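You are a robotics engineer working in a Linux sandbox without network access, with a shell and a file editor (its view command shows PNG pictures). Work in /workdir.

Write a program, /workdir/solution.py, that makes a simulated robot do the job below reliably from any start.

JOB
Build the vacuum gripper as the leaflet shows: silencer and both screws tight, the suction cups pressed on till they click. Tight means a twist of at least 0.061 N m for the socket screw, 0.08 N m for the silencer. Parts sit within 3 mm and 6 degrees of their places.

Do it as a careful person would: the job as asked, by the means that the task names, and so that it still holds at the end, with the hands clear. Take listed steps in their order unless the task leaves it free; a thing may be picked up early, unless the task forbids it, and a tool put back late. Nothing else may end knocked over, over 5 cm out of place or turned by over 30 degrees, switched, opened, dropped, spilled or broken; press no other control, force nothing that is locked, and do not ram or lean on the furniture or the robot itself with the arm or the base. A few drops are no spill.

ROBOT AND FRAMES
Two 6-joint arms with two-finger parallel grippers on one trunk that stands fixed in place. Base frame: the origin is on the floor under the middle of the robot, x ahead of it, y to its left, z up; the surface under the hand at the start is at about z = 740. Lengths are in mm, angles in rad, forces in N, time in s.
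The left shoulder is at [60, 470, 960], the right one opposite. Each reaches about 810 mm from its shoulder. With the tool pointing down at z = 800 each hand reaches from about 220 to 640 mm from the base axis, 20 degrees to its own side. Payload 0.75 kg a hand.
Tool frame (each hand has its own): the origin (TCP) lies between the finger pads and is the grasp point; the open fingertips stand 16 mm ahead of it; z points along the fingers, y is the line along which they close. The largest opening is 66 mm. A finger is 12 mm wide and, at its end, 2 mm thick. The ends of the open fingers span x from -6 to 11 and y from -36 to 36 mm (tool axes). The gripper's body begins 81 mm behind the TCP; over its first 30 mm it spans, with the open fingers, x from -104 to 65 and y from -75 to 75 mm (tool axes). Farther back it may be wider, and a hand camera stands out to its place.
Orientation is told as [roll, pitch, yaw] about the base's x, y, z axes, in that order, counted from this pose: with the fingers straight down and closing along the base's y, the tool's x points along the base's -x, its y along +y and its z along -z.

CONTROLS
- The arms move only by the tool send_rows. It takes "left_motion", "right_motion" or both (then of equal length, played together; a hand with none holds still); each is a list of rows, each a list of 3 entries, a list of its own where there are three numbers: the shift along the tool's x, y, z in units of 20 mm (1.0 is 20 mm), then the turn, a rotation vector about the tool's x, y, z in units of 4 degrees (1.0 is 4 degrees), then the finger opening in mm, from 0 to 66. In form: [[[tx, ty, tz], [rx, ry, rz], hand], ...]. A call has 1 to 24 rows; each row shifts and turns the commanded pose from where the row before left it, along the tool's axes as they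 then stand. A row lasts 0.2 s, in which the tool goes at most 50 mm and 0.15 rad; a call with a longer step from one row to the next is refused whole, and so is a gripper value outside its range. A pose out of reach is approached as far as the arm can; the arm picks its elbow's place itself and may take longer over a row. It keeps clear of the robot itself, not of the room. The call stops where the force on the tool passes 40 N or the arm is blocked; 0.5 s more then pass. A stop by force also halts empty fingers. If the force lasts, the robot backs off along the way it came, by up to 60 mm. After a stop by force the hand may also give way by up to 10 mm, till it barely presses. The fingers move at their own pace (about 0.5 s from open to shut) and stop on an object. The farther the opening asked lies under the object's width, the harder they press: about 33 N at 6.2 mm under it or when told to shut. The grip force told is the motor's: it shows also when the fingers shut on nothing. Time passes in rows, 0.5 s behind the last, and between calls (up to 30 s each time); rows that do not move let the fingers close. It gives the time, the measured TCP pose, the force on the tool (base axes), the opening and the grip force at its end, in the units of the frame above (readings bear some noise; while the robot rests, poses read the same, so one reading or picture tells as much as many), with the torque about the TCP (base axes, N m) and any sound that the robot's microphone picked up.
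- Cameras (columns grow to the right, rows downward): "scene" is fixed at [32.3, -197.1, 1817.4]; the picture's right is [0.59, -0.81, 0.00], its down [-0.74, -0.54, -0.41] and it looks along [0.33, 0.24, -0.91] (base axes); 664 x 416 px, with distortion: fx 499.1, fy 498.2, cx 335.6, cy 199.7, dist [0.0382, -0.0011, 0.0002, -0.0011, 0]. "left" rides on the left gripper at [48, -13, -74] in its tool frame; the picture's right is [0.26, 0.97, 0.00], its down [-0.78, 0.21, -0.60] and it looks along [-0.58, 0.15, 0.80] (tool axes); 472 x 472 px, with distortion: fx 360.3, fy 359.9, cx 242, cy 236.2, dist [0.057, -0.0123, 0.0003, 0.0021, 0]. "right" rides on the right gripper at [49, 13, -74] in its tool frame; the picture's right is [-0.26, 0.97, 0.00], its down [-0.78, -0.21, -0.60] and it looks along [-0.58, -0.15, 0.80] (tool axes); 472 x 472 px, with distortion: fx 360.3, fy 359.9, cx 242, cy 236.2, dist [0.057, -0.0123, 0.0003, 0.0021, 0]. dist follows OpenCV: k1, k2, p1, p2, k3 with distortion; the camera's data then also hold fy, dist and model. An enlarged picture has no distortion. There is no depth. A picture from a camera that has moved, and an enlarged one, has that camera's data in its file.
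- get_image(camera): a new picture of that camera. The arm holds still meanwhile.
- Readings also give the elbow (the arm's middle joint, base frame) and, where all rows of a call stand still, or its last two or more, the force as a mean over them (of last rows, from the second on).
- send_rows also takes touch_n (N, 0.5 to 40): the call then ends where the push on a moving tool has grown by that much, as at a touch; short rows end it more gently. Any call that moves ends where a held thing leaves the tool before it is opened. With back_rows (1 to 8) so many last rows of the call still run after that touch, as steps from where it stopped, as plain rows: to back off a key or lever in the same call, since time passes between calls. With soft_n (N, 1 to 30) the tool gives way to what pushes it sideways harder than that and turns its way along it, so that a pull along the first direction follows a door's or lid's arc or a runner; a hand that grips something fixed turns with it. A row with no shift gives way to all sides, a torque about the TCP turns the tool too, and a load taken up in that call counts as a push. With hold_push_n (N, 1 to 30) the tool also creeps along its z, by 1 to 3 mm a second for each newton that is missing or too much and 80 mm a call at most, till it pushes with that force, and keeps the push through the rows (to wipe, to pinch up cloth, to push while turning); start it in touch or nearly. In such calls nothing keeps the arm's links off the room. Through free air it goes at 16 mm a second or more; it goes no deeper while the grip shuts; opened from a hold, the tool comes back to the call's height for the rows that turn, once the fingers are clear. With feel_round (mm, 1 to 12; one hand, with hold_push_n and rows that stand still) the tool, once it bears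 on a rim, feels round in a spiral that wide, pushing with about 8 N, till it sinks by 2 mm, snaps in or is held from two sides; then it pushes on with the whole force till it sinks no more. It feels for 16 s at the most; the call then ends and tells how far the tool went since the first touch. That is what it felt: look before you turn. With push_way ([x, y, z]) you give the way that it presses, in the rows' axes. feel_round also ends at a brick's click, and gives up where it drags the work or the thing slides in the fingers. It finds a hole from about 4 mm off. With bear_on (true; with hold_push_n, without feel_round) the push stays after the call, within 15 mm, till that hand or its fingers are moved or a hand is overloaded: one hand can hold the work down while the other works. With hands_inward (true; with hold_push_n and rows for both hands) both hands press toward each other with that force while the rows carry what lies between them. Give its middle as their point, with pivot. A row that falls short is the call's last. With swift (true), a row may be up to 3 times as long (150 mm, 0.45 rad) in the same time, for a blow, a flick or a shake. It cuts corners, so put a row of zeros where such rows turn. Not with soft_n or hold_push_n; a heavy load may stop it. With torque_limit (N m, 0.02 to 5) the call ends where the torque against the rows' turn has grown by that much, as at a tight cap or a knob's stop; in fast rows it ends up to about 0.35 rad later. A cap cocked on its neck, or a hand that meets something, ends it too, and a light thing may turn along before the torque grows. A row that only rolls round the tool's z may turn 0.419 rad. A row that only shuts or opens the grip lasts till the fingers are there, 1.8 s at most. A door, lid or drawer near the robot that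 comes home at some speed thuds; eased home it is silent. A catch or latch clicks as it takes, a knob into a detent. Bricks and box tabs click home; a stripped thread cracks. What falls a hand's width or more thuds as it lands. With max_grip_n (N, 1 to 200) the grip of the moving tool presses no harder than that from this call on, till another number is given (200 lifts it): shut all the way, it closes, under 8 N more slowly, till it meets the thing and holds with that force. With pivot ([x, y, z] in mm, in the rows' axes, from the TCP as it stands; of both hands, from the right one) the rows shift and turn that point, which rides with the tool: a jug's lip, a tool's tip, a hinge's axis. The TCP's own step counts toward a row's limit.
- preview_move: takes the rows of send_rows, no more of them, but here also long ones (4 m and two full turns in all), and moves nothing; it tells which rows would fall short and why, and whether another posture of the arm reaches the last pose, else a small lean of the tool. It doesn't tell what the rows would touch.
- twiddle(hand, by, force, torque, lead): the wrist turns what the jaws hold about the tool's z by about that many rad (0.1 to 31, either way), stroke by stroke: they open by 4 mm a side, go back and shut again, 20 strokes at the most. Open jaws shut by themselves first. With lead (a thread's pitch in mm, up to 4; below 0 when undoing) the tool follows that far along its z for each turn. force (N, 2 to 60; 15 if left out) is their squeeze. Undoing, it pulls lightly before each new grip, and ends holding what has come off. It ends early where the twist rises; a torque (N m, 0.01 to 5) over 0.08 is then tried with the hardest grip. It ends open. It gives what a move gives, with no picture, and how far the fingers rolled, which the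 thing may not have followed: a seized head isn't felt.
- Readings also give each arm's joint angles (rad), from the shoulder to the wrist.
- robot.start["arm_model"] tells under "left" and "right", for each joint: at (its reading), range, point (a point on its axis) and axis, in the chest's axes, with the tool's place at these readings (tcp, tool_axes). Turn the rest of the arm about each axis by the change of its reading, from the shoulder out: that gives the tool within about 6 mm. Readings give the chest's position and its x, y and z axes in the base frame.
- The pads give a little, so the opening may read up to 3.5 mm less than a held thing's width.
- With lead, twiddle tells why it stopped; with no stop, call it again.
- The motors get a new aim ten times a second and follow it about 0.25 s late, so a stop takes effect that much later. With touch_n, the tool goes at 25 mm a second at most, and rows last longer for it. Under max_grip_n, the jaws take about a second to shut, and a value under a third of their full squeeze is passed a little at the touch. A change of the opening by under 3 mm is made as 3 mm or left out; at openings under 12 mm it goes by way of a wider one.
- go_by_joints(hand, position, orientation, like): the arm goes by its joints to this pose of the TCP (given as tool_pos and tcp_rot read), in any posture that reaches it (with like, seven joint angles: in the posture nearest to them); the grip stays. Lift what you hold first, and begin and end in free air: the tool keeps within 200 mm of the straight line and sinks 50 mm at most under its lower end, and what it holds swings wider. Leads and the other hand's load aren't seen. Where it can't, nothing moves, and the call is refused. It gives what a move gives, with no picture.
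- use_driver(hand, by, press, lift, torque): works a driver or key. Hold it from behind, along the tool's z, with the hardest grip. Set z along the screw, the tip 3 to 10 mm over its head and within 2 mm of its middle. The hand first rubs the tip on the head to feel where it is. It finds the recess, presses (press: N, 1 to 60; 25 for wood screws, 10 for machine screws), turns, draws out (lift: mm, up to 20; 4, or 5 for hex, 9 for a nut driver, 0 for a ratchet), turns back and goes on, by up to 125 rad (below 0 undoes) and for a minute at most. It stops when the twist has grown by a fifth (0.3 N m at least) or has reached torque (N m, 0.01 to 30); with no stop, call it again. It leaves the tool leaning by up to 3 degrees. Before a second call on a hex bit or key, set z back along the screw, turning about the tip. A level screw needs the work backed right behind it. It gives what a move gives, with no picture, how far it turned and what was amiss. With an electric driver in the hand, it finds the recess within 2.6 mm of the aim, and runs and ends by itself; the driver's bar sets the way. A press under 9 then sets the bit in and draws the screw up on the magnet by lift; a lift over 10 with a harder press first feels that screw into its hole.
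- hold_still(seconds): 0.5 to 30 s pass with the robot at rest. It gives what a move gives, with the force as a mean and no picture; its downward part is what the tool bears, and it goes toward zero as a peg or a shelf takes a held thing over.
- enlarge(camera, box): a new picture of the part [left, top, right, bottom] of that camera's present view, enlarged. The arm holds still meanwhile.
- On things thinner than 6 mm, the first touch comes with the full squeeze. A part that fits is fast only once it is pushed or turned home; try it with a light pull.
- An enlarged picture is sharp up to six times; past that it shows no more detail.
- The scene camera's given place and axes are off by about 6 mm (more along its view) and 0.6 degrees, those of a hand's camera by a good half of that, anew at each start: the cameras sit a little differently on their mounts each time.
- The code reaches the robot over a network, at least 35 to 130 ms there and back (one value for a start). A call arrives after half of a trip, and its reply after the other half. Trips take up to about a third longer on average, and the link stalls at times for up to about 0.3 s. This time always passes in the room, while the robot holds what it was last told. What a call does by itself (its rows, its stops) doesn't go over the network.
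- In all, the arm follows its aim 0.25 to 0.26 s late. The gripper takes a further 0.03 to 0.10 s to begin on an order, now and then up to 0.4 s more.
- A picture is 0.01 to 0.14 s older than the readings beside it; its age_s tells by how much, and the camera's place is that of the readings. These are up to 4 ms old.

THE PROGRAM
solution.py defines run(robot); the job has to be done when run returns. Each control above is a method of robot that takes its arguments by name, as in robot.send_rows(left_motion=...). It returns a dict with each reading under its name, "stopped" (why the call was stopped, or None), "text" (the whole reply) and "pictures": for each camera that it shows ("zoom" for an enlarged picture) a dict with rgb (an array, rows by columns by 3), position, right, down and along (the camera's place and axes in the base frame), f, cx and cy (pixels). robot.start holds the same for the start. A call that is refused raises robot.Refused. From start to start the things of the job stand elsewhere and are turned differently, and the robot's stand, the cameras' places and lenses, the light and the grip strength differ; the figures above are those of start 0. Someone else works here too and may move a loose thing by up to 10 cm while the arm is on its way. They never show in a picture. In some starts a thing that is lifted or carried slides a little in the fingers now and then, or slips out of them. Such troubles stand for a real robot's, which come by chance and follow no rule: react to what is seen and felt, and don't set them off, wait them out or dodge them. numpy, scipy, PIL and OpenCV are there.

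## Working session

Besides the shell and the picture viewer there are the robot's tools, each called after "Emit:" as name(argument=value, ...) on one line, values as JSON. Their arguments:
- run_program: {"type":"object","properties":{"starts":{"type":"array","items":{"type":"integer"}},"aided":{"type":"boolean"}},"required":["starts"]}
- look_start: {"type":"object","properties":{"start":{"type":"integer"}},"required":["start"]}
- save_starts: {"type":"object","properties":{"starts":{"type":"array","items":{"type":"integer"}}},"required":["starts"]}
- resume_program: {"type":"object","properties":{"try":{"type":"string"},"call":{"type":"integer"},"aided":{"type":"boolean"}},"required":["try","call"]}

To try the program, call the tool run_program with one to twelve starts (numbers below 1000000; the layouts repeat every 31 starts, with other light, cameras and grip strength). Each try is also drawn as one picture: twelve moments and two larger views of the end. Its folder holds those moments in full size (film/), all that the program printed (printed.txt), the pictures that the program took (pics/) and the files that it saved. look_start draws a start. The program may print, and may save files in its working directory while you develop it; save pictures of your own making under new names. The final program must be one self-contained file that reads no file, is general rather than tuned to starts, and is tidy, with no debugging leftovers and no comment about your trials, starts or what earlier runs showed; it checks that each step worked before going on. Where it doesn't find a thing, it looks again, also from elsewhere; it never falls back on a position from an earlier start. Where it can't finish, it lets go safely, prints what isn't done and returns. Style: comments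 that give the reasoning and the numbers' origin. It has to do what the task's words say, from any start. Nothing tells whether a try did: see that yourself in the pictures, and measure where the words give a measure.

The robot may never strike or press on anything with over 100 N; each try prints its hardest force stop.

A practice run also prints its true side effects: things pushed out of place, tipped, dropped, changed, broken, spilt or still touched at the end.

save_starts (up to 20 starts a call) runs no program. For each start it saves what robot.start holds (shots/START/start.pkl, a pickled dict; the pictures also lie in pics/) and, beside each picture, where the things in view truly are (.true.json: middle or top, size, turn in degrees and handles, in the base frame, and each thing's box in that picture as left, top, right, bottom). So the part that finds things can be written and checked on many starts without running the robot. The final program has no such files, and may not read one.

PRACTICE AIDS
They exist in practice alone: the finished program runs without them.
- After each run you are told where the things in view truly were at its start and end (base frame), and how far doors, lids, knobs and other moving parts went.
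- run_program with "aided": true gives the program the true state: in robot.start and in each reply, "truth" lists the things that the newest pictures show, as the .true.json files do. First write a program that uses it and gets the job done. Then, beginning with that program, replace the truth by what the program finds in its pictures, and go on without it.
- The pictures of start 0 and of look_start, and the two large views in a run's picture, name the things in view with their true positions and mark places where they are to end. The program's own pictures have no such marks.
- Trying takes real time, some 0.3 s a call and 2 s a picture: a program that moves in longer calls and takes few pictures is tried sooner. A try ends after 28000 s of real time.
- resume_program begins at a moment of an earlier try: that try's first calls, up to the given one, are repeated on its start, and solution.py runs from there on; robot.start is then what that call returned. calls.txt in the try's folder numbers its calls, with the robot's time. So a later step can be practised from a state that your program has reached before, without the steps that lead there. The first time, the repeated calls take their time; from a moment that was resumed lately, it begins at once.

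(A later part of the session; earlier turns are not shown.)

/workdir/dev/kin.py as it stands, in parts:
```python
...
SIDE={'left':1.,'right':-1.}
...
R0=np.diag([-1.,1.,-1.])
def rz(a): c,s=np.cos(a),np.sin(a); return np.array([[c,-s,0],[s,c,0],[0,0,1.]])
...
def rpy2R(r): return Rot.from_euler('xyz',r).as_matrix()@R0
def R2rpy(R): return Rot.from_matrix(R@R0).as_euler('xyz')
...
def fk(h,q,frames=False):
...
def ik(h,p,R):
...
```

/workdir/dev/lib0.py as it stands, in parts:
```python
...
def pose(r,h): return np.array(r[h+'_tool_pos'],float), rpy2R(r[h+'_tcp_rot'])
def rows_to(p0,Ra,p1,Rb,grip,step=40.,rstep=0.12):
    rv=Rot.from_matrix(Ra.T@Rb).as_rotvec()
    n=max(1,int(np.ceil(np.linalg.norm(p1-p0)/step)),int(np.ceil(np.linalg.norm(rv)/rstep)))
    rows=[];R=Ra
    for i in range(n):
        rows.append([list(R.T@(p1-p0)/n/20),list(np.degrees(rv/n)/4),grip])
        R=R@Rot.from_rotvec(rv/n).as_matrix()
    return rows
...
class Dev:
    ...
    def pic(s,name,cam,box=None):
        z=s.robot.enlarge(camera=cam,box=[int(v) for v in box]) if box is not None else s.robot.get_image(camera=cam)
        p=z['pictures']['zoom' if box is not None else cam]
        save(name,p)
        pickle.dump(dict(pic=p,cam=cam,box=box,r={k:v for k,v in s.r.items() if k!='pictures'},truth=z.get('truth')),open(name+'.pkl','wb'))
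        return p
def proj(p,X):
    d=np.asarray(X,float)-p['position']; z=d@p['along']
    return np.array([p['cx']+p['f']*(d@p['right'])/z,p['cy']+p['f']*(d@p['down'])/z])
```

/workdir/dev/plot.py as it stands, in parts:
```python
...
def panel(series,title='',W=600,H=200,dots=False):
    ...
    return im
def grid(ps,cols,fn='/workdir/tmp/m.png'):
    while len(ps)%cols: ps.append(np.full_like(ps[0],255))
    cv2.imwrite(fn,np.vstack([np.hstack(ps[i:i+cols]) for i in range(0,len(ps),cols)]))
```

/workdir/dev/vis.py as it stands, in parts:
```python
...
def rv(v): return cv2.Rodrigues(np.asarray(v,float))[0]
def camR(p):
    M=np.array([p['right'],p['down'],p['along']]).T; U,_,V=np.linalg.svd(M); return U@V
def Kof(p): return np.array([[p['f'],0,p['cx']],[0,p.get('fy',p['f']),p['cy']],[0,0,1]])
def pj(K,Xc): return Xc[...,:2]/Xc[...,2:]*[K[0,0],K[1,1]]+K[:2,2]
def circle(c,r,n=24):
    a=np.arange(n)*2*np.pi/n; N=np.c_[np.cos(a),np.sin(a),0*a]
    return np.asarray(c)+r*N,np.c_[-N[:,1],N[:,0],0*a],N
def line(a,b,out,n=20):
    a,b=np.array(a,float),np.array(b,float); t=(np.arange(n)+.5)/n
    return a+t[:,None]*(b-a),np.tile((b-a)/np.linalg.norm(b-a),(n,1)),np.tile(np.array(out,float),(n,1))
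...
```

```bash
cd /workdir; cat > dev/fitkin.py <<'E'
import sys; sys.path.insert(0,'/workdir/dev')
from vis import *; from kin import *
np.set_printoptions(precision=2,suppress=True,linewidth=200)
P=[v for v in pickle.load(open('tmp/poses.pkl','rb')) if v['n']>185]
for h in SIDE:
    Rs=[rpy2R(v['r'][h+'_tcp_rot']).T@v['Rc'] for v in P if v['cam']==h]
    for s in ('start0/','start8/','start19/'):
        ts=[rpy2R(v['r'][h+'_tcp_rot']).T@(v['pc']-v['r'][h+'_tool_pos']) for v in P if v['cam']==h and s in v['f']]
        print(h,np.mean(ts,0),np.std(ts,0))
    print(np.round(np.mean(Rs,0),4).tolist(),np.std(Rs,0).max())
def grav(h,q):
    p,R,Pt,A=fk(h,q,True); S,E,W=Pt[0],Pt[2],Pt[3]
    ms=[(0.8,(S+E)/2,1),(0.7,(E+W)/2,2),(1.0,W+R[:,2]*90,5)]
    return np.array([sum(m*9.81e-3*np.cross(c-Pt[j],[0,0,-1])@A[j] for m,c,k in ms if k>=j) for j in range(6)])
for mode in ('off','off+flex','off+flex+play','off+flex+play+base'):
  print('=====',mode)
  for s in ('start0/','start8/','start19/'):
    V=[v for v in P if s in v['f']]
    for v in V:
        h=v['cam']; v['p'],v['R']=np.array(v['r'][h+'_tool_pos']),rpy2R(v['r'][h+'_tcp_rot']); v['q']=ik(h,v['p'],v['R']); v['g']=grav(h,v['q'])
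    sig=np.r_[[.04]*6,[.005]*3,[3]*3,[.01 if 'flex' in mode else 1e-7]*6,[.01 if 'play' in mode else 1e-7]*2,[5 if 'base' in mode else 1e-5]*3]
    def res(x,prior=True):
        out=[]
        for v in V:
            h=v['cam']; y=x[4:].reshape(2,-1)[int(h=='right')]*sig
            dq=y[:6]+y[12:18]*v['g']; dq[3:5]+=y[18:20]*np.tanh(v['g'][3:5]/.05)
            p,R=fk(h,v['q']+dq); p=p+y[20:23]
            Rc=R@rv(y[6:9])@v['R'].T@v['Rc']; pc=p+R@(v['R'].T@(v['pc']-v['p'])+y[9:12])
            Rb=Rc.T@rz(x[3]); tb=Rc.T@(x[:3]-pc)
            out.append(np.r_[tb-v['x'][3:],np.degrees(Rot.from_matrix(rv(v['x'][:3]).T@Rb).as_rotvec())/.2])
        return np.r_[np.ravel(out),x[4:]] if prior else np.array(out)
    r=least_squares(res,np.r_[400,0,800,-1.57,np.zeros(2*len(sig))])
    e=res(r.x,False); print(s,r.x[:4],'rms',np.sqrt((e**2).mean(0))*[1,1,1,.2,.2,.2])
    if mode in('off','off+flex+play'):
      for y in r.x[4:].reshape(2,-1)*sig: print('    off',np.degrees(y[:6]),'mount',np.degrees(y[6:9]),y[9:12],'flex',np.degrees(y[13:17]),'play',np.degrees(y[18:20]),y[20:])
E
python3 dev/fitkin.py
```

```text
left [ 48.6  -12.87 -74.41] [0.35 0.29 0.19]
left [ 48.52 -12.71 -74.28] [0.42 0.48 0.4 ]
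left [ 48.42 -12.98 -74.35] [0.27 0.48 0.26]
[[0.2563, -0.7761, -0.5762], [0.9666, 0.2057, 0.1529], [-0.0002, -0.5962, 0.8029]] 0.0020522649769181126
right [ 49.17  13.48 -73.63] [0.4  0.51 0.25]
right [ 48.33  13.01 -73.36] [0.38 0.85 0.28]
right [ 48.15  12.72 -73.41] [0.33 0.48 0.29]
[[-0.2554, -0.7759, -0.5768], [0.9668, -0.2054, -0.1518], [-0.0007, -0.5965, 0.8026]] 0.0018598099385885264
===== off
start0/ [394.92 -99.47 803.78  -1.58] rms [0.99 0.66 0.85 0.18 0.15 0.12]
    off [ 0.3  -0.23 -0.05 -1.05  0.    0.47] mount [ 0.21 -0.04 -0.03] [1.81 1.39 0.18] flex [-0.  0. -0. -0.] play [0. 0.] [-0.  0. -0.]
    off [-0.94 -0.59  0.13  2.51  0.14  1.16] mount [0.04 0.36 0.02] [ 2.29 -0.05  2.68] flex [ 0. -0.  0. -0.] play [ 0. -0.] [-0. -0.  0.]
start8/ [392.87  -1.44 802.25  -1.57] rms [0.3  0.36 0.27 0.09 0.07 0.08]
    off [-0.93 -0.13  0.    2.55  0.91  1.87] mount [-0.27  0.17 -0.03] [-1.42  0.82  2.71] flex [0. 0. 0. 0.] play [0. 0.] [0. 0. 0.]
    off [-0.09  0.04 -0.06 -0.35  1.25 -3.07] mount [-0.23 -0.15 -0.07] [-5.6   1.17 -0.31] flex [ 0. -0.  0. -0.] play [ 0. -0.] [-0. -0. -0.]
start19/ [435.53  56.85 803.58  -1.56] rms [0.32 0.42 0.49 0.08 0.05 0.1 ]
    off [ 1.78  0.37 -0.   -6.83  3.74  5.08] mount [ 0.06  0.08 -0.05] [ 0.94 -4.4   0.9 ] flex [-0. -0.  0. -0.] play [ 0. -0.] [ 0. -0. -0.]
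    off [ 1.08  0.2  -0.14 -0.83  0.41  0.11] mount [ 0.15 -0.2   0.  ] [-0.21 -0.    1.84] flex [-0. -0. -0.  0.] play [-0.  0.] [0. 0. 0.]
===== off+flex
start0/ [ 394.41 -100.75  802.47   -1.58] rms [0.92 0.61 0.81 0.17 0.12 0.12]
start8/ [392.31  -1.54 802.04  -1.57] rms [0.3  0.38 0.28 0.08 0.06 0.08]
start19/ [437.07  56.28 802.27  -1.56] rms [0.33 0.27 0.42 0.07 0.05 0.1 ]
===== off+flex+play
start0/ [ 394.38 -100.61  802.31   -1.58] rms [0.92 0.59 0.8  0.16 0.12 0.13]
    off [ 0.38  0.17 -1.23 -1.02 -0.2   0.52] mount [ 0.19 -0.19 -0.02] [1.42 1.12 1.38] flex [-0.04  0.26  0.18  0.07] play [0.1 0.3] [-0.  0.  0.]
    off [-0.99 -0.96 -0.82  2.5   0.06  1.13] mount [0.02 0.31 0.03] [ 2.64 -0.14  3.83] flex [0.03 0.32 0.5  0.03] play [-0.   -0.03] [ 0. -0.  0.]
start8/ [392.31  -1.6  801.8   -1.57] rms [0.3  0.38 0.28 0.07 0.06 0.08]
    off [-0.88 -0.23  0.16  2.56  0.93  1.89] mount [-0.26  0.14 -0.03] [-1.38  0.79  3.25] flex [ 0.01 -0.03  0.04  0.07] play [ 0.04 -0.  ] [-0.  0. -0.]
    off [-0.04 -0.11  0.24 -0.34  1.26 -3.01] mount [-0.23 -0.19 -0.07] [-5.54  1.22  0.22] flex [ 0.01 -0.05 -0.02  0.07] play [ 0.06 -0.02] [ 0. -0.  0.]
start19/ [436.69  56.58 802.41  -1.56] rms [0.33 0.29 0.42 0.06 0.05 0.09]
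    off [ 1.65  1.11 -0.05 -6.8   3.75  5.  ] mount [ 0.06  0.03 -0.05] [ 1.22 -4.61  1.18] flex [-0.06 -0.05  0.03  0.06] play [ 0.02 -0.05] [-0. -0.  0.]
    off [ 0.99  0.62 -0.17 -0.83  0.3  -0.01] mount [ 0.15 -0.12  0.01] [ 0.02 -0.47  2.04] flex [-0.03 -0.01 -0.08 -0.03] play [-0.06 -0.02] [-0.  0. -0.]
===== off+flex+play+base
start0/ [ 394.   -100.45  801.99   -1.57] rms [0.9  0.6  0.83 0.16 0.12 0.13]
start8/ [391.91  -1.54 801.4   -1.57] rms [0.28 0.36 0.26 0.07 0.06 0.08]
start19/ [438.16  56.7  803.84  -1.56] rms [0.26 0.21 0.32 0.06 0.04 0.09]
```

```bash
cd /workdir
python3 - <<'E'
import json,numpy as np,collections
for s in range(31):
    t=json.load(open(f'/workdir/shots/{s}/pics/000_scene.true.json'))['things']
    by=collections.defaultdict(list)
    for x in t: by[x['name']].append(x)
    if by['silencer block']: B=np.array(by['silencer block'][0]['centre'][:2])+[120,100]
    elif by['peg board']: B=np.array(by['peg board'][0]['centre'][:2])+[80,260]
    else: B=np.array(by['stem board'][0]['centre'][:2])+[80,-270]
    f=lambda p:(np.hypot(p[0]-60,p[1]-470),np.hypot(p[0]-60,p[1]+470))
    H=np.array([f(B+[a,b]) for a in(34,-34) for b in(52,-52)])
    g=lambda n:' '.join('%d/%d'%f(x['centre']) for x in by[n])
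    print(s,B.astype(int),'L%d-%d R%d-%d'%(H[:,0].min(),H[:,0].max(),H[:,1].min(),H[:,1].max()),'|st',g('brass stem'),'|cup',g('suction cup'),'|sil',g('silencer'),'|k',g('keeper'),'|d',g('hex driver'))
E
```

```text
0 [ 390 -100] L596-720 R434-557 |st 526/902 327/677 548/566 308/848 |cup 508/546 652/417 977/268 |sil 462/548 |k 531/683 |d 990/421
1 [440 150] L437-556 R665-789 |st 481/850 477/1111 367/1046 613/651 |cup 582/795 776/354 748/639 626/406 |sil 553/933 |k 475/1008 |d 780/495
2 [ 440 -100] L622-747 R469-591 |st 602/822 706/614 621/663 567/881 |cup 817/492 640/440 860/448 1006/306 |sil 595/516 |k 501/762 |d 
3 [ 340 -150] L618-741 R363-486 |st 631/525 795/432 392/693 |cup 1009/302 699/542 788/305 838/388 |sil 984/167 |k 497/708 |d 1029/393
4 [540 -50] L646-769 R578-697 |st 523/963 763/522 544/640 630/533 |cup 764/397 841/556 878/621 814/704 |sil 987/424 |k 700/831 |d 1049/570
5 [440 150] L437-556 R665-789 |st 306/755 577/1073 409/688 342/770 |cup 551/527 487/837 401/762 651/681 |sil 741/621 |k 421/948 |d 760/512
6 [390 -50] L553-677 R472-596 |st 307/710 434/559 547/506 508/606 |cup 658/431 901/341 753/573 745/370 |sil 606/430 |k 573/708 |d 950/421
7 [390 100] L434-557 R596-720 |st 436/757 404/668 389/790 631/550 |cup 818/289 835/546 732/291 722/350 |sil 627/657 |k 370/888 |d 773/446
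8 [390   0] L512-636 R512-636 |st 353/648 518/663 301/989 584/716 |cup 934/357 545/491 691/520 694/586 |sil 453/621 |k 492/863 |d 821/439
9 [490   0] L575-698 R575-698 |st 463/895 333/927 542/896 551/677 |cup 578/528 551/592 760/532 792/599 |sil 756/733 |k 594/789 |d 941/508
10 [ 390 -100] L596-720 R434-557 |st 403/839 565/536 261/833 |cup 993/231 733/382 1029/355 819/510 |sil 753/462 |k 461/727 |d 1003/452
11 [ 390 -100] L596-720 R434-557 |st 537/774 317/719 415/848 |cup 606/422 993/250 795/337 966/350 |sil 554/552 |k 489/703 |d 1015/436
12 [490   0] L575-698 R575-698 |st 635/937 745/741 481/609 518/689 |cup 755/677 585/587 558/544 825/483 |sil 985/497 |k 554/790 |d 901/570
13 [490   0] L575-698 R575-698 |st 509/604 558/728 527/698 602/551 |cup 813/584 916/414 919/599 884/327 |sil 718/514 |k 604/878 |d 932/500
14 [ 490 -100] L652-776 R507-627 |st 612/855 618/587 533/577 471/853 |cup 1030/406 888/561 898/405 769/671 |sil 823/649 |k 629/740 |d 
15 [540  50] L578-697 R646-769 |st 542/739 536/685 678/890 337/844 |cup 887/355 581/644 803/489 877/701 |sil  |k 548/916 |d 910/551
16 [ 490 -100] L652-776 R507-627 |st 613/550 708/753 585/506 555/577 |cup 1014/399 850/353 811/409 628/663 |sil 801/644 |k 577/812 |d 932/510
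17 [440   0] L542-666 R542-666 |st 480/685 459/810 445/990 407/1033 |cup 768/648 527/578 766/533 901/584 |sil 616/698 |k 543/859 |d 905/444
18 [ 390 -150] L640-764 R399-520 |st 632/644 617/584 599/407 440/811 |cup 778/536 597/541 998/537 901/493 |sil 540/487 |k 510/667 |d 948/377
19 [440  50] L505-627 R582-706 |st 544/820 583/756 443/690 383/671 |cup 630/421 495/722 907/368 665/642 |sil 655/505 |k 479/898 |d 855/465
20 [ 390 -100] L596-720 R434-557 |st 261/809 681/610 514/502 620/638 |cup 819/480 772/355 950/462 751/519 |sil 582/457 |k 498/698 |d 966/370
21 [440 -50] L582-706 R505-627 |st 489/575 455/749 665/703 278/786 |cup 569/501 916/629 819/520 884/331 |sil 521/630 |k 477/784 |d 967/434
22 [ 490 -100] L652-776 R507-627 |st 418/662 681/866 694/670 646/703 |cup 595/558 866/539 787/704 955/464 |sil 653/467 |k 558/813 |d 1065/523
23 [390   0] L512-636 R512-636 |st 596/743 412/800 504/944 383/630 |cup 724/570 780/546 669/429 666/609 |sil 722/443 |k 502/715 |d 917/407
24 [ 540 -150] L722-846 R520-634 |st 571/870 737/658 702/620 696/492 |cup 761/480 867/480 867/334 869/413 |sil 967/585 |k 674/758 |d 
25 [440 -50] L582-706 R505-627 |st 560/851 453/599 596/475 825/557 |cup 541/561 734/435 951/330 883/536 |sil 415/636 |k 582/741 |d 951/422
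26 [ 440 -150] L665-789 R437-556 |st 698/368 794/408 725/403 408/635 |cup 869/338 1054/510 1002/247 852/262 |sil 900/456 |k 563/734 |d 1034/429
27 [ 540 -150] L722-846 R520-634 |st 458/667 507/843 724/505 571/833 |cup 1070/605 916/540 1054/343 1079/432 |sil 883/691 |k 718/741 |d 
28 [490  50] L540-661 R613-736 |st 417/900 563/783 420/711 302/875 |cup 803/643 462/658 729/581 715/412 |sil 673/742 |k 513/910 |d 897/530
29 [ 390 -100] L596-720 R434-557 |st 401/832 346/837 479/538 |cup 841/218 621/640 983/268 821/523 |sil 652/425 |k 504/728 |d 
30 [540 150] L520-634 R722-846 |st 552/710 562/1147 537/1096 513/836 |cup 627/572 423/802 706/789 727/480 |sil 720/729 |k 543/995 |d 838/603
```

```bash
cd /workdir
cat dev/lib0.py dev/kin.py > solution.py; cat >> solution.py <<'E'
def run(robot):
    d=Dev(robot); r=robot.start
    cmd={h:(pose(r,h)[0],R0) for h in SIDE}
    def go(h,ps,g=66,**kw):
        rows=[]
        for p,R in ps:
            p=np.array(p,float); rows+=rows_to(*cmd[h],p,R,g); cmd[h]=(p,R)
        for i in range(0,len(rows),24): d.r=r=robot.send_rows(**{h+'_motion':rows[i:i+24]},**kw)
        print(r['time'],r[h+'_tool_pos'],r[h+'_tcp_rot'],r[h+'_contact_force'],r[h+'_grip_width'],r['stopped'])
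    go('left',[([300,450,1050.],R0)])
    S=r['pictures']['scene']; h='right'
    P=np.array([480,-250,1100.])
    z=np.array([0.85,0.4,0.]); c=P-z*110; los=c-S['position']; los/=np.linalg.norm(los); z-=los*(z@los); z/=np.linalg.norm(z)
    for k,(x,g) in enumerate(((los,66),(np.cross(los,z),66),(-los,10))):
        R=np.c_[x,np.cross(z,x),z]
        print(ik(h,P,R))
        d.r=robot.go_by_joints(hand=h,position=list(P),orientation=list(R2rpy(R))); cmd[h]=(P,R)
        go(h,[(P,R)]*3,g)
        u=proj(S,P-z*110); d.pic('g%d'%k,'scene',[u[0]-128,u[1]-80,u[0]+128,u[1]+80])
    P=np.array([390,-100,950.]); d.r=robot.go_by_joints(hand=h,position=list(P),orientation=[0,0,0],like=r['right_joint angles']); cmd[h]=(P,R0)
    go(h,[([300,-300,930],rpy2R([0,-.2,-1.2]))])
    for g in (66,45,25,12,0):
        go(h,[cmd[h]]*3,g); d.pic('f%02d'%g,h,[0,0,472,472])
    go(h,[([390,-100,900],R0),([400,-5,860],R0),([400,-5,808],R0)],0)
    for y in (-15,-25,-30,-35,-40): go(h,[([400,y,808],R0)],0)
    d.pic('push','scene',[330,200,450,300])
    go(h,[([400,-5,808],R0)],0)
    d.pic('push2','scene',[330,200,450,300])
    go(h,[([400,-5,900],R0)],0)
E
```

```text
(no output)
```

Emit:
run_program(starts=[0], aided=true)

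```text
start 0: the program crashed; ended at 2 s after 2 calls; force stops 0; side effects: none; picture: runs/009_start0/film.png
truly, at the start (base frame, mm): brass stem middle [553.0, 286.0, 766.0], turned -51.0 degrees; brass stem middle [224.0, 187.0, 766.0], turned 107.0 degrees; brass stem middle [360.0, 11.0, 766.0], turned 155.0 degrees; brass stem middle [336.0, 332.0, 766.0], turned -69.0 degrees; keeper middle [440.0, 98.0, 756.0], turned -90.0 degrees; suction cup middle [299.0, 21.0, 754.0], turned -154.0 degrees; suction cup middle [307.0, -134.0, 754.0], turned 48.0 degrees; suction cup middle [328.0, -470.0, 754.0], turned -114.0 degrees; silencer middle [245.0, 46.0, 761.0], turned -133.0 degrees; silencer block middle [270.0, -200.0, 747.0], turned -90.0 degrees; stem board middle [310.0, 170.0, 751.0], turned -90.0 degrees; leaflet middle [638.0, -12.0, 873.0], turned -98.0 degrees; peg board middle [310.0, -360.0, 747.0], turned -90.0 degrees; hex driver middle [479.0, -428.0, 807.0], turned -91.0 degrees; screw block middle [480.0, -389.0, 755.0], turned -91.0 degrees
truly, at the end (base frame, mm): brass stem middle [553.0, 286.0, 766.0], turned -51.0 degrees; brass stem middle [224.0, 187.0, 766.0], turned 107.0 degrees; brass stem middle [360.0, 11.0, 766.0], turned 155.0 degrees; brass stem middle [336.0, 332.0, 766.0], turned -69.0 degrees; keeper middle [440.0, 98.0, 756.0], turned -90.0 degrees; suction cup middle [299.0, 21.0, 754.0], turned -154.0 degrees; suction cup middle [307.0, -134.0, 754.0], turned 48.0 degrees; suction cup middle [328.0, -470.0, 754.0], turned -114.0 degrees; silencer middle [245.0, 46.0, 761.0], turned -133.0 degrees; silencer block middle [270.0, -200.0, 747.0], turned -90.0 degrees; leaflet middle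 [638.0, -12.0, 873.0], turned -98.0 degrees; peg board middle [310.0, -360.0, 747.0], turned -90.0 degrees; stem board middle [310.0, 170.0, 751.0], turned -90.0 degrees; hex driver middle [479.0, -428.0, 807.0], turned -91.0 degrees; screw block middle [480.0, -389.0, 755.0], turned -91.0 degrees
2.4 [301.3, 448.8, 1051.0] [-0.005, 0.021, -0.003] [4.6, -1.1, 2.3] 65.9 None
[0.4342493  0.07737197 2.31736904 3.01655041 1.16411602 2.89084155]
Traceback (most recent call last):
  File "solution.py", line 84, in run
    d.r=robot.go_by_joints(hand=h,position=list(P),orientation=list(R2rpy(R))); cmd[h]=(P,R)
        ~~~~~~~~~~~~~~~~~~^^^^^^^^^^^^^^^^^^^^^^^^^^^^^^^^^^^^^^^^^^^^^^^^^^^^
Refused: it found no way there; nothing moved
```

```bash
cd /workdir; cat > dev/gshape.py <<'E'
import sys,glob; sys.path.insert(0,'/workdir/dev')
from vis import *; from kin import *
run=sorted(glob.glob('runs/*'))[-1]; out=[]
for k,ax in ((0,1),(1,0),(2,1)):
    d=pickle.load(open(f'{run}/g{k}.pkl','rb')); p=d['pic']; P,R=np.array(d['r']['right_tool_pos']),rpy2R(d['r']['right_tcp_rot'])
    a,z=np.meshgrid(np.arange(-130,130,.4),np.arange(-260,30,.4))
    X=P+a[...,None]*R[:,ax]+z[...,None]*R[:,2]; u=pj(Kof(p),(X-p['position'])@camR(p)).astype(np.float32)
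    im=cv2.remap(p['rgb'][:,:,::-1].copy(),u[...,0],u[...,1],cv2.INTER_CUBIC); im=(255*(im/255.)**.6).astype(np.uint8)
    for v in range(-120,130,20): x=int((v+130)/.4); cv2.line(im,(x,0),(x,12),(0,255,255)); cv2.putText(im,str(v),(x-12,24),0,.35,(0,255,255))
    for v in range(-240,30,20):
        y=int((v+260)/.4); cv2.putText(im,str(v),(0,y+3),0,.35,(0,255,255))
        for w in range(-120,130,20): cv2.circle(im,(int((w+130)/.4),y),1,(0,255,255),-1)
    out.append(im)
cv2.imwrite('tmp/m.png',np.hstack(out))
E
python3 dev/gshape.py
```

```text
Traceback (most recent call last):
  File "/workdir/dev/gshape.py", line 5, in <module>
    d=pickle.load(open(f'{run}/g{k}.pkl','rb')); p=d['pic']; P,R=np.array(d['r']['right_tool_pos']),rpy2R(d['r']['right_tcp_rot'])
                  ~~~~^^^^^^^^^^^^^^^^^^^^^^^^
FileNotFoundError: [Errno 2] No such file or directory: 'runs/009_start0/g0.pkl'
```

View /workdir/tmp/m.png

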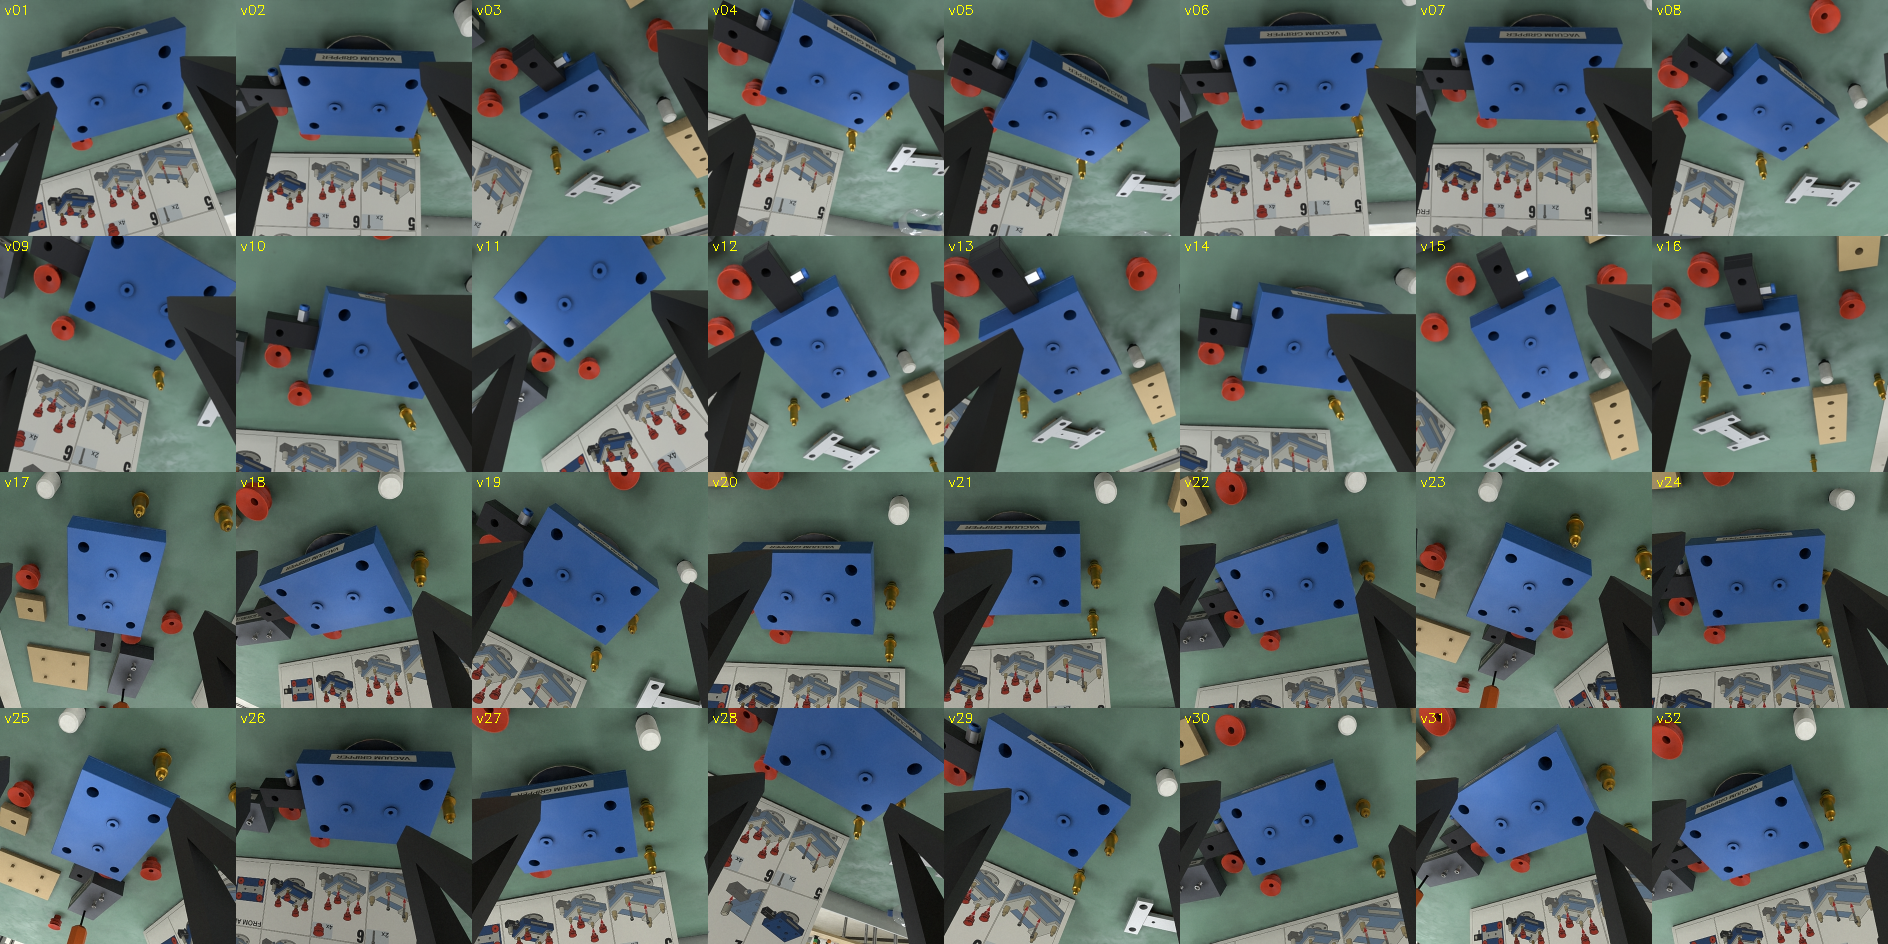

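```bash
cd /workdir; rm tmp/m.png; cat dev/lib0.py dev/kin.py > solution.py; cat >> solution.py <<'E'
def run(robot):
    d=Dev(robot); r=robot.start
    cmd={h:(pose(r,h)[0],R0) for h in SIDE}
    def go(h,ps,g=66,**kw):
        rows=[]
        for p,R in ps:
            p=np.array(p,float); rows+=rows_to(*cmd[h],p,R,g); cmd[h]=(p,R)
        for i in range(0,len(rows),24): d.r=r=robot.send_rows(**{h+'_motion':rows[i:i+24]},**kw)
        print(r['time'],r[h+'_tool_pos'],r[h+'_contact_force'],r[h+'_grip_width'],r['stopped'])
    go('right',[([350,-450,1050.],R0),([330,-700,950.],rpy2R([0,0,-.6]))])
    for g in (66,45,25,12,0):
        go('right',[cmd['right']]*3,g); d.pic('f%02d'%g,'right',[0,0,472,472])
    S=r['pictures']['scene']; h='left'
    P=np.array([400,130,860.])
    z=np.array([0,0,-1.]); c=P-z*110; los=c-S['position']; los/=np.linalg.norm(los); z-=los*(z@los); z/=np.linalg.norm(z)
    for k,(x,g) in enumerate(((los,66),(-np.cross(los,z)*np.sign(np.cross(los,z)[0]),66),(los,10))):
        R=np.c_[x,np.cross(z,x),z]
        go(h,[(P,R)]*3,g)
        u=proj(S,P-z*110); d.pic('g%d'%k,'scene',[u[0]-144,max(0,u[1]-90),u[0]+144,u[1]+90])
    go(h,[([400,100,900],R0),([400,95,860],R0),([400,95,812],R0)],0)
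    for y in (85,75,70,65,60,55): go(h,[([400,y,812],R0)],0)
    d.pic('push','scene',[250,150,390,260])
    go(h,[([400,95,812],R0)],0)
    d.pic('push2','scene',[250,150,390,260])
    go(h,[([400,95,900],R0)],0)
E
sed -i "s/right_t/left_t/g" dev/gshape.py
```

```text
(no output)
```

Emit:
run_program(starts=[8], aided=true)

```text
start 8: the program ran to its end; ended at 36 s after 28 calls; force stops 0; side effects: none; picture: runs/010_start8/film.png
truly, at the start (base frame, mm): brass stem middle [225.0, 157.0, 766.0], turned 109.0 degrees; brass stem middle [414.0, 91.0, 766.0], turned 68.0 degrees; brass stem middle [361.0, 473.0, 766.0], turned -150.0 degrees; brass stem middle [505.0, 91.0, 766.0], turned 132.0 degrees; keeper middle [509.0, 268.0, 756.0], turned -69.0 degrees; suction cup middle [410.0, -397.0, 754.0], turned 11.0 degrees; suction cup middle [278.0, -30.0, 754.0], turned -127.0 degrees; suction cup middle [436.0, -110.0, 754.0], turned -160.0 degrees; suction cup middle [492.0, -74.0, 754.0], turned -173.0 degrees; socket screw middle [452.0, -173.0, 763.0], turned -94.0 degrees; socket screw middle [449.0, -206.0, 763.0], turned -94.0 degrees; silencer middle [316.0, 96.0, 761.0], turned 16.0 degrees; stem board middle [310.0, 270.0, 751.0], turned -90.0 degrees; silencer block middle [270.0, -100.0, 747.0], turned -90.0 degrees; hex driver middle [444.0, -256.0, 807.0], turned -94.0 degrees; peg board middle [310.0, -260.0, 747.0], turned -90.0 degrees
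truly, at the end (base frame, mm): brass stem middle [414.0, 91.0, 766.0], turned 68.0 degrees; brass stem middle [361.0, 473.0, 766.0], turned -150.0 degrees; brass stem middle [505.0, 91.0, 766.0], turned 132.0 degrees; keeper middle [509.0, 268.0, 756.0], turned -69.0 degrees; suction cup middle [410.0, -397.0, 754.0], turned 11.0 degrees; suction cup middle [492.0, -74.0, 754.0], turned -173.0 degrees; silencer middle [316.0, 96.0, 761.0], turned 16.0 degrees; stem board middle [310.0, 270.0, 751.0], turned -90.0 degrees; keeper rest middle [509.0, 268.0, 746.0], turned -69.0 degrees; silencer block middle [270.0, -100.0, 747.0], turned -90.0 degrees; leaflet middle [681.0, -88.0, 873.0], turned -87.0 degrees; peg board middle [310.0, -260.0, 747.0], turned -90.0 degrees
4.0 [325.9, -694.7, 950.5] [-3.2, 3.0, -0.9] 65.9 None
5.2 [325.8, -696.1, 949.9] [-3.2, 3.1, -0.3] 65.9 None
6.7 [326.2, -696.5, 949.4] [-3.2, 2.8, -0.4] 45.1 None
8.3 [326.3, -697.0, 949.6] [-2.5, 2.2, -0.2] 25.2 None
9.8 [326.4, -697.4, 949.8] [-1.5, 1.7, -0.2] 11.8 None
11.4 [327.0, -697.3, 949.9] [-2.8, 2.4, -1.5] 0.0 None
15.7 [395.6, 132.5, 864.1] [-6.2, 3.5, 0.1] 65.9 None
19.7 [397.2, 131.9, 863.3] [-4.4, 2.4, 1.0] 65.9 None
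23.6 [398.1, 131.5, 863.7] [-0.3, 1.3, 1.3] 9.6 None
28.4 [401.6, 96.6, 820.3] [0.8, -1.8, 2.3] 0.0 None
29.2 [398.3, 90.3, 814.3] [-4.7, 6.7, 1.1] 0.0 None
30.1 [398.8, 79.9, 813.9] [-5.1, 6.4, 0.4] 0.0 None
30.9 [398.3, 74.5, 814.8] [-5.1, 6.9, 0.1] 0.0 None
31.7 [398.2, 70.6, 814.1] [-5.9, 8.6, 1.2] 0.0 None
32.5 [398.6, 70.2, 813.9] [-10.4, 15.0, 4.1] 0.0 None
33.3 [399.2, 69.8, 813.7] [-14.2, 23.0, 7.3] 0.0 None
34.3 [397.9, 98.2, 794.8] [5.9, -6.6, -2.8] 0.0 None
35.6 [396.4, 100.1, 880.2] [-1.2, 1.4, -3.2] 0.0 None
```

```bash
cd /workdir; python3 dev/gshape.py; python3 - <<'E'
import cv2,numpy as np,glob
r=sorted(glob.glob('runs/*'))[-1]
a,b=[cv2.imread(f'{r}/{n}.png').astype(float) for n in('push','push2')]
for i in(a,b):
    m=(i[...,0]-i[...,2]>45)&(i[...,0]-i[...,1]>25); y,x=np.nonzero(m[200:]); print(x.mean(),y.mean(),len(x))
E
```

```text
nan nan 0
nan nan 0<stdin>:5: RuntimeWarning: Mean of empty slice.
numpy/_core/_methods.py:144: RuntimeWarning: invalid value encountered in scalar divide
  ret = ret.dtype.type(ret / rcount)
```

View /workdir/tmp/m.png

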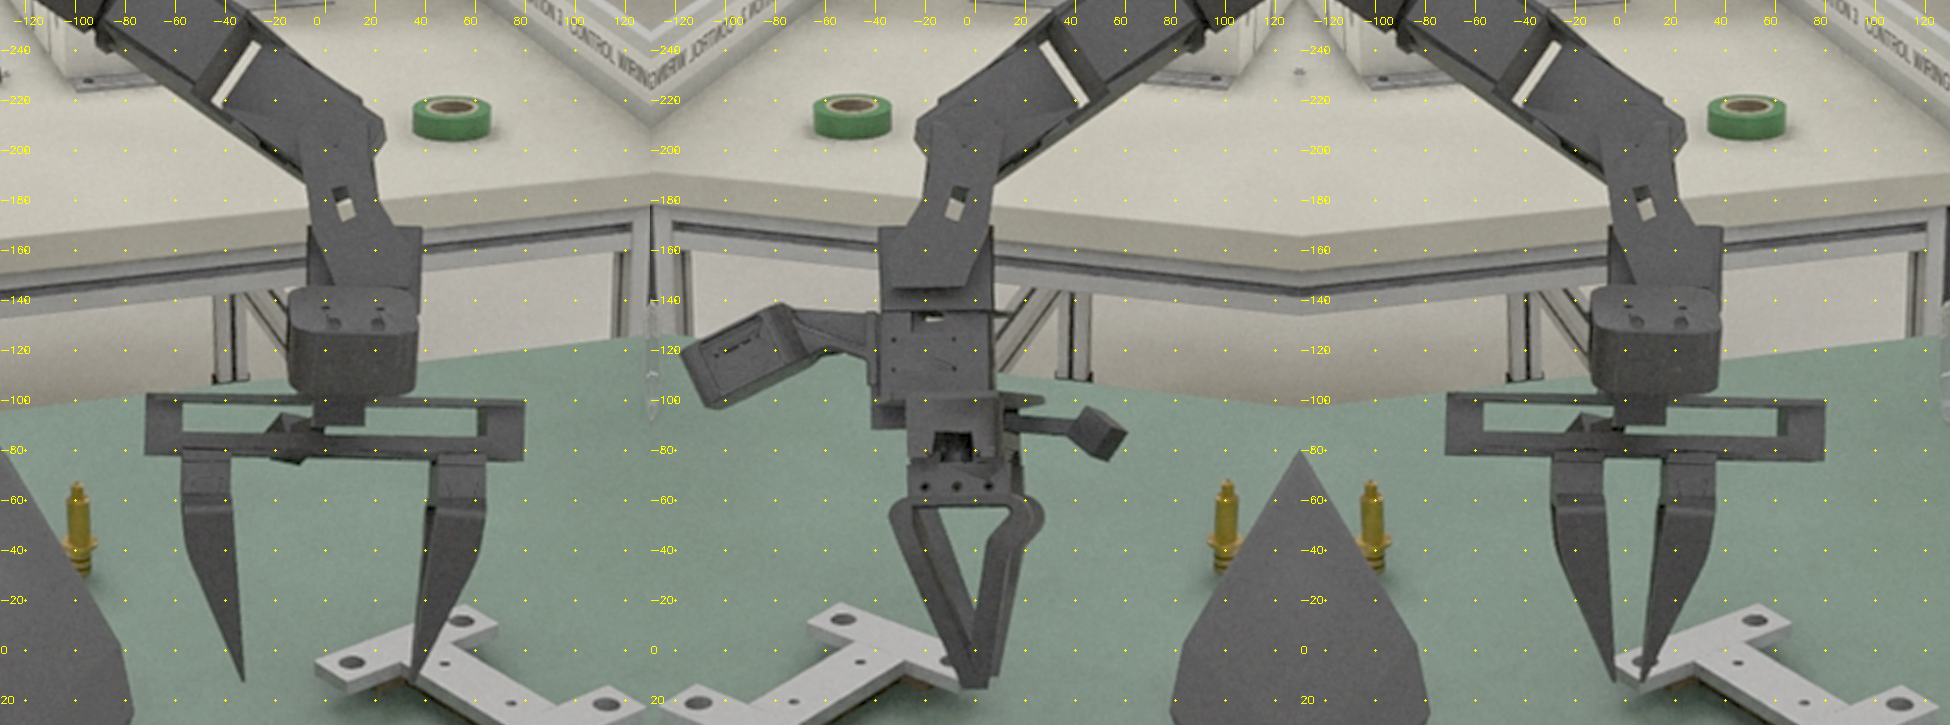

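```bash
cd /workdir
python3 - <<'E'
import sys,glob; sys.path.insert(0,'/workdir/dev')
from vis import *; from kin import *; from plot import *
np.set_printoptions(precision=2,suppress=True,linewidth=200)
def grav(h,q):
    p,R,Pt,A=fk(h,q,True); S,E,W=Pt[0],Pt[2],Pt[3]
    ms=[(0.8,(S+E)/2,1),(0.7,(E+W)/2,2),(1.0,W+R[:,2]*90,5)]
    return np.array([sum(m*9.81e-3*np.cross(c-Pt[j],[0,0,-1])@A[j] for m,c,k in ms if k>=j) for j in range(6)])
S=[]
for f in sorted(glob.glob('runs/008*/log.pkl')):
    L=pickle.load(open(f,'rb')); last={}
    for h in SIDE:
      D=[]
      for l in L:
        if l['h']!=h: continue
        qc=ik(h,*l['cmd']); r=l['r']; q=ik(h,np.array(r[h+'_tool_pos']),rpy2R(r[h+'_tcp_rot']))
        if h in last and l['tag']=='view': D.append((qc-q,q-last[h],grav(h,q)))
        last[h]=q
      S.append(np.array(D))
ps=[]
for j in range(6):
    ps+=[panel([(np.clip(D[:,1,j],-.3,.3),D[:,0,j]*1000) for D in S],f'e vs dq j{j}',W=400,dots=True),panel([(D[:,2,j]+1e-6*D[:,1,j],D[:,0,j]*1000) for D in S],f'e vs g j{j}',W=400,dots=True)]
grid(ps,4)
a=cv2.imread('tmp/m.png'); b=np.hstack([cv2.resize(cv2.imread(f'runs/010_start8/f{g:02d}.png'),(400,400)) for g in (66,25,12,0)]); b=(255*(b/255.)**.6).astype(np.uint8)
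cv2.imwrite('tmp/m.png',np.vstack([a,b]))
E
```

```text
(no output)
```

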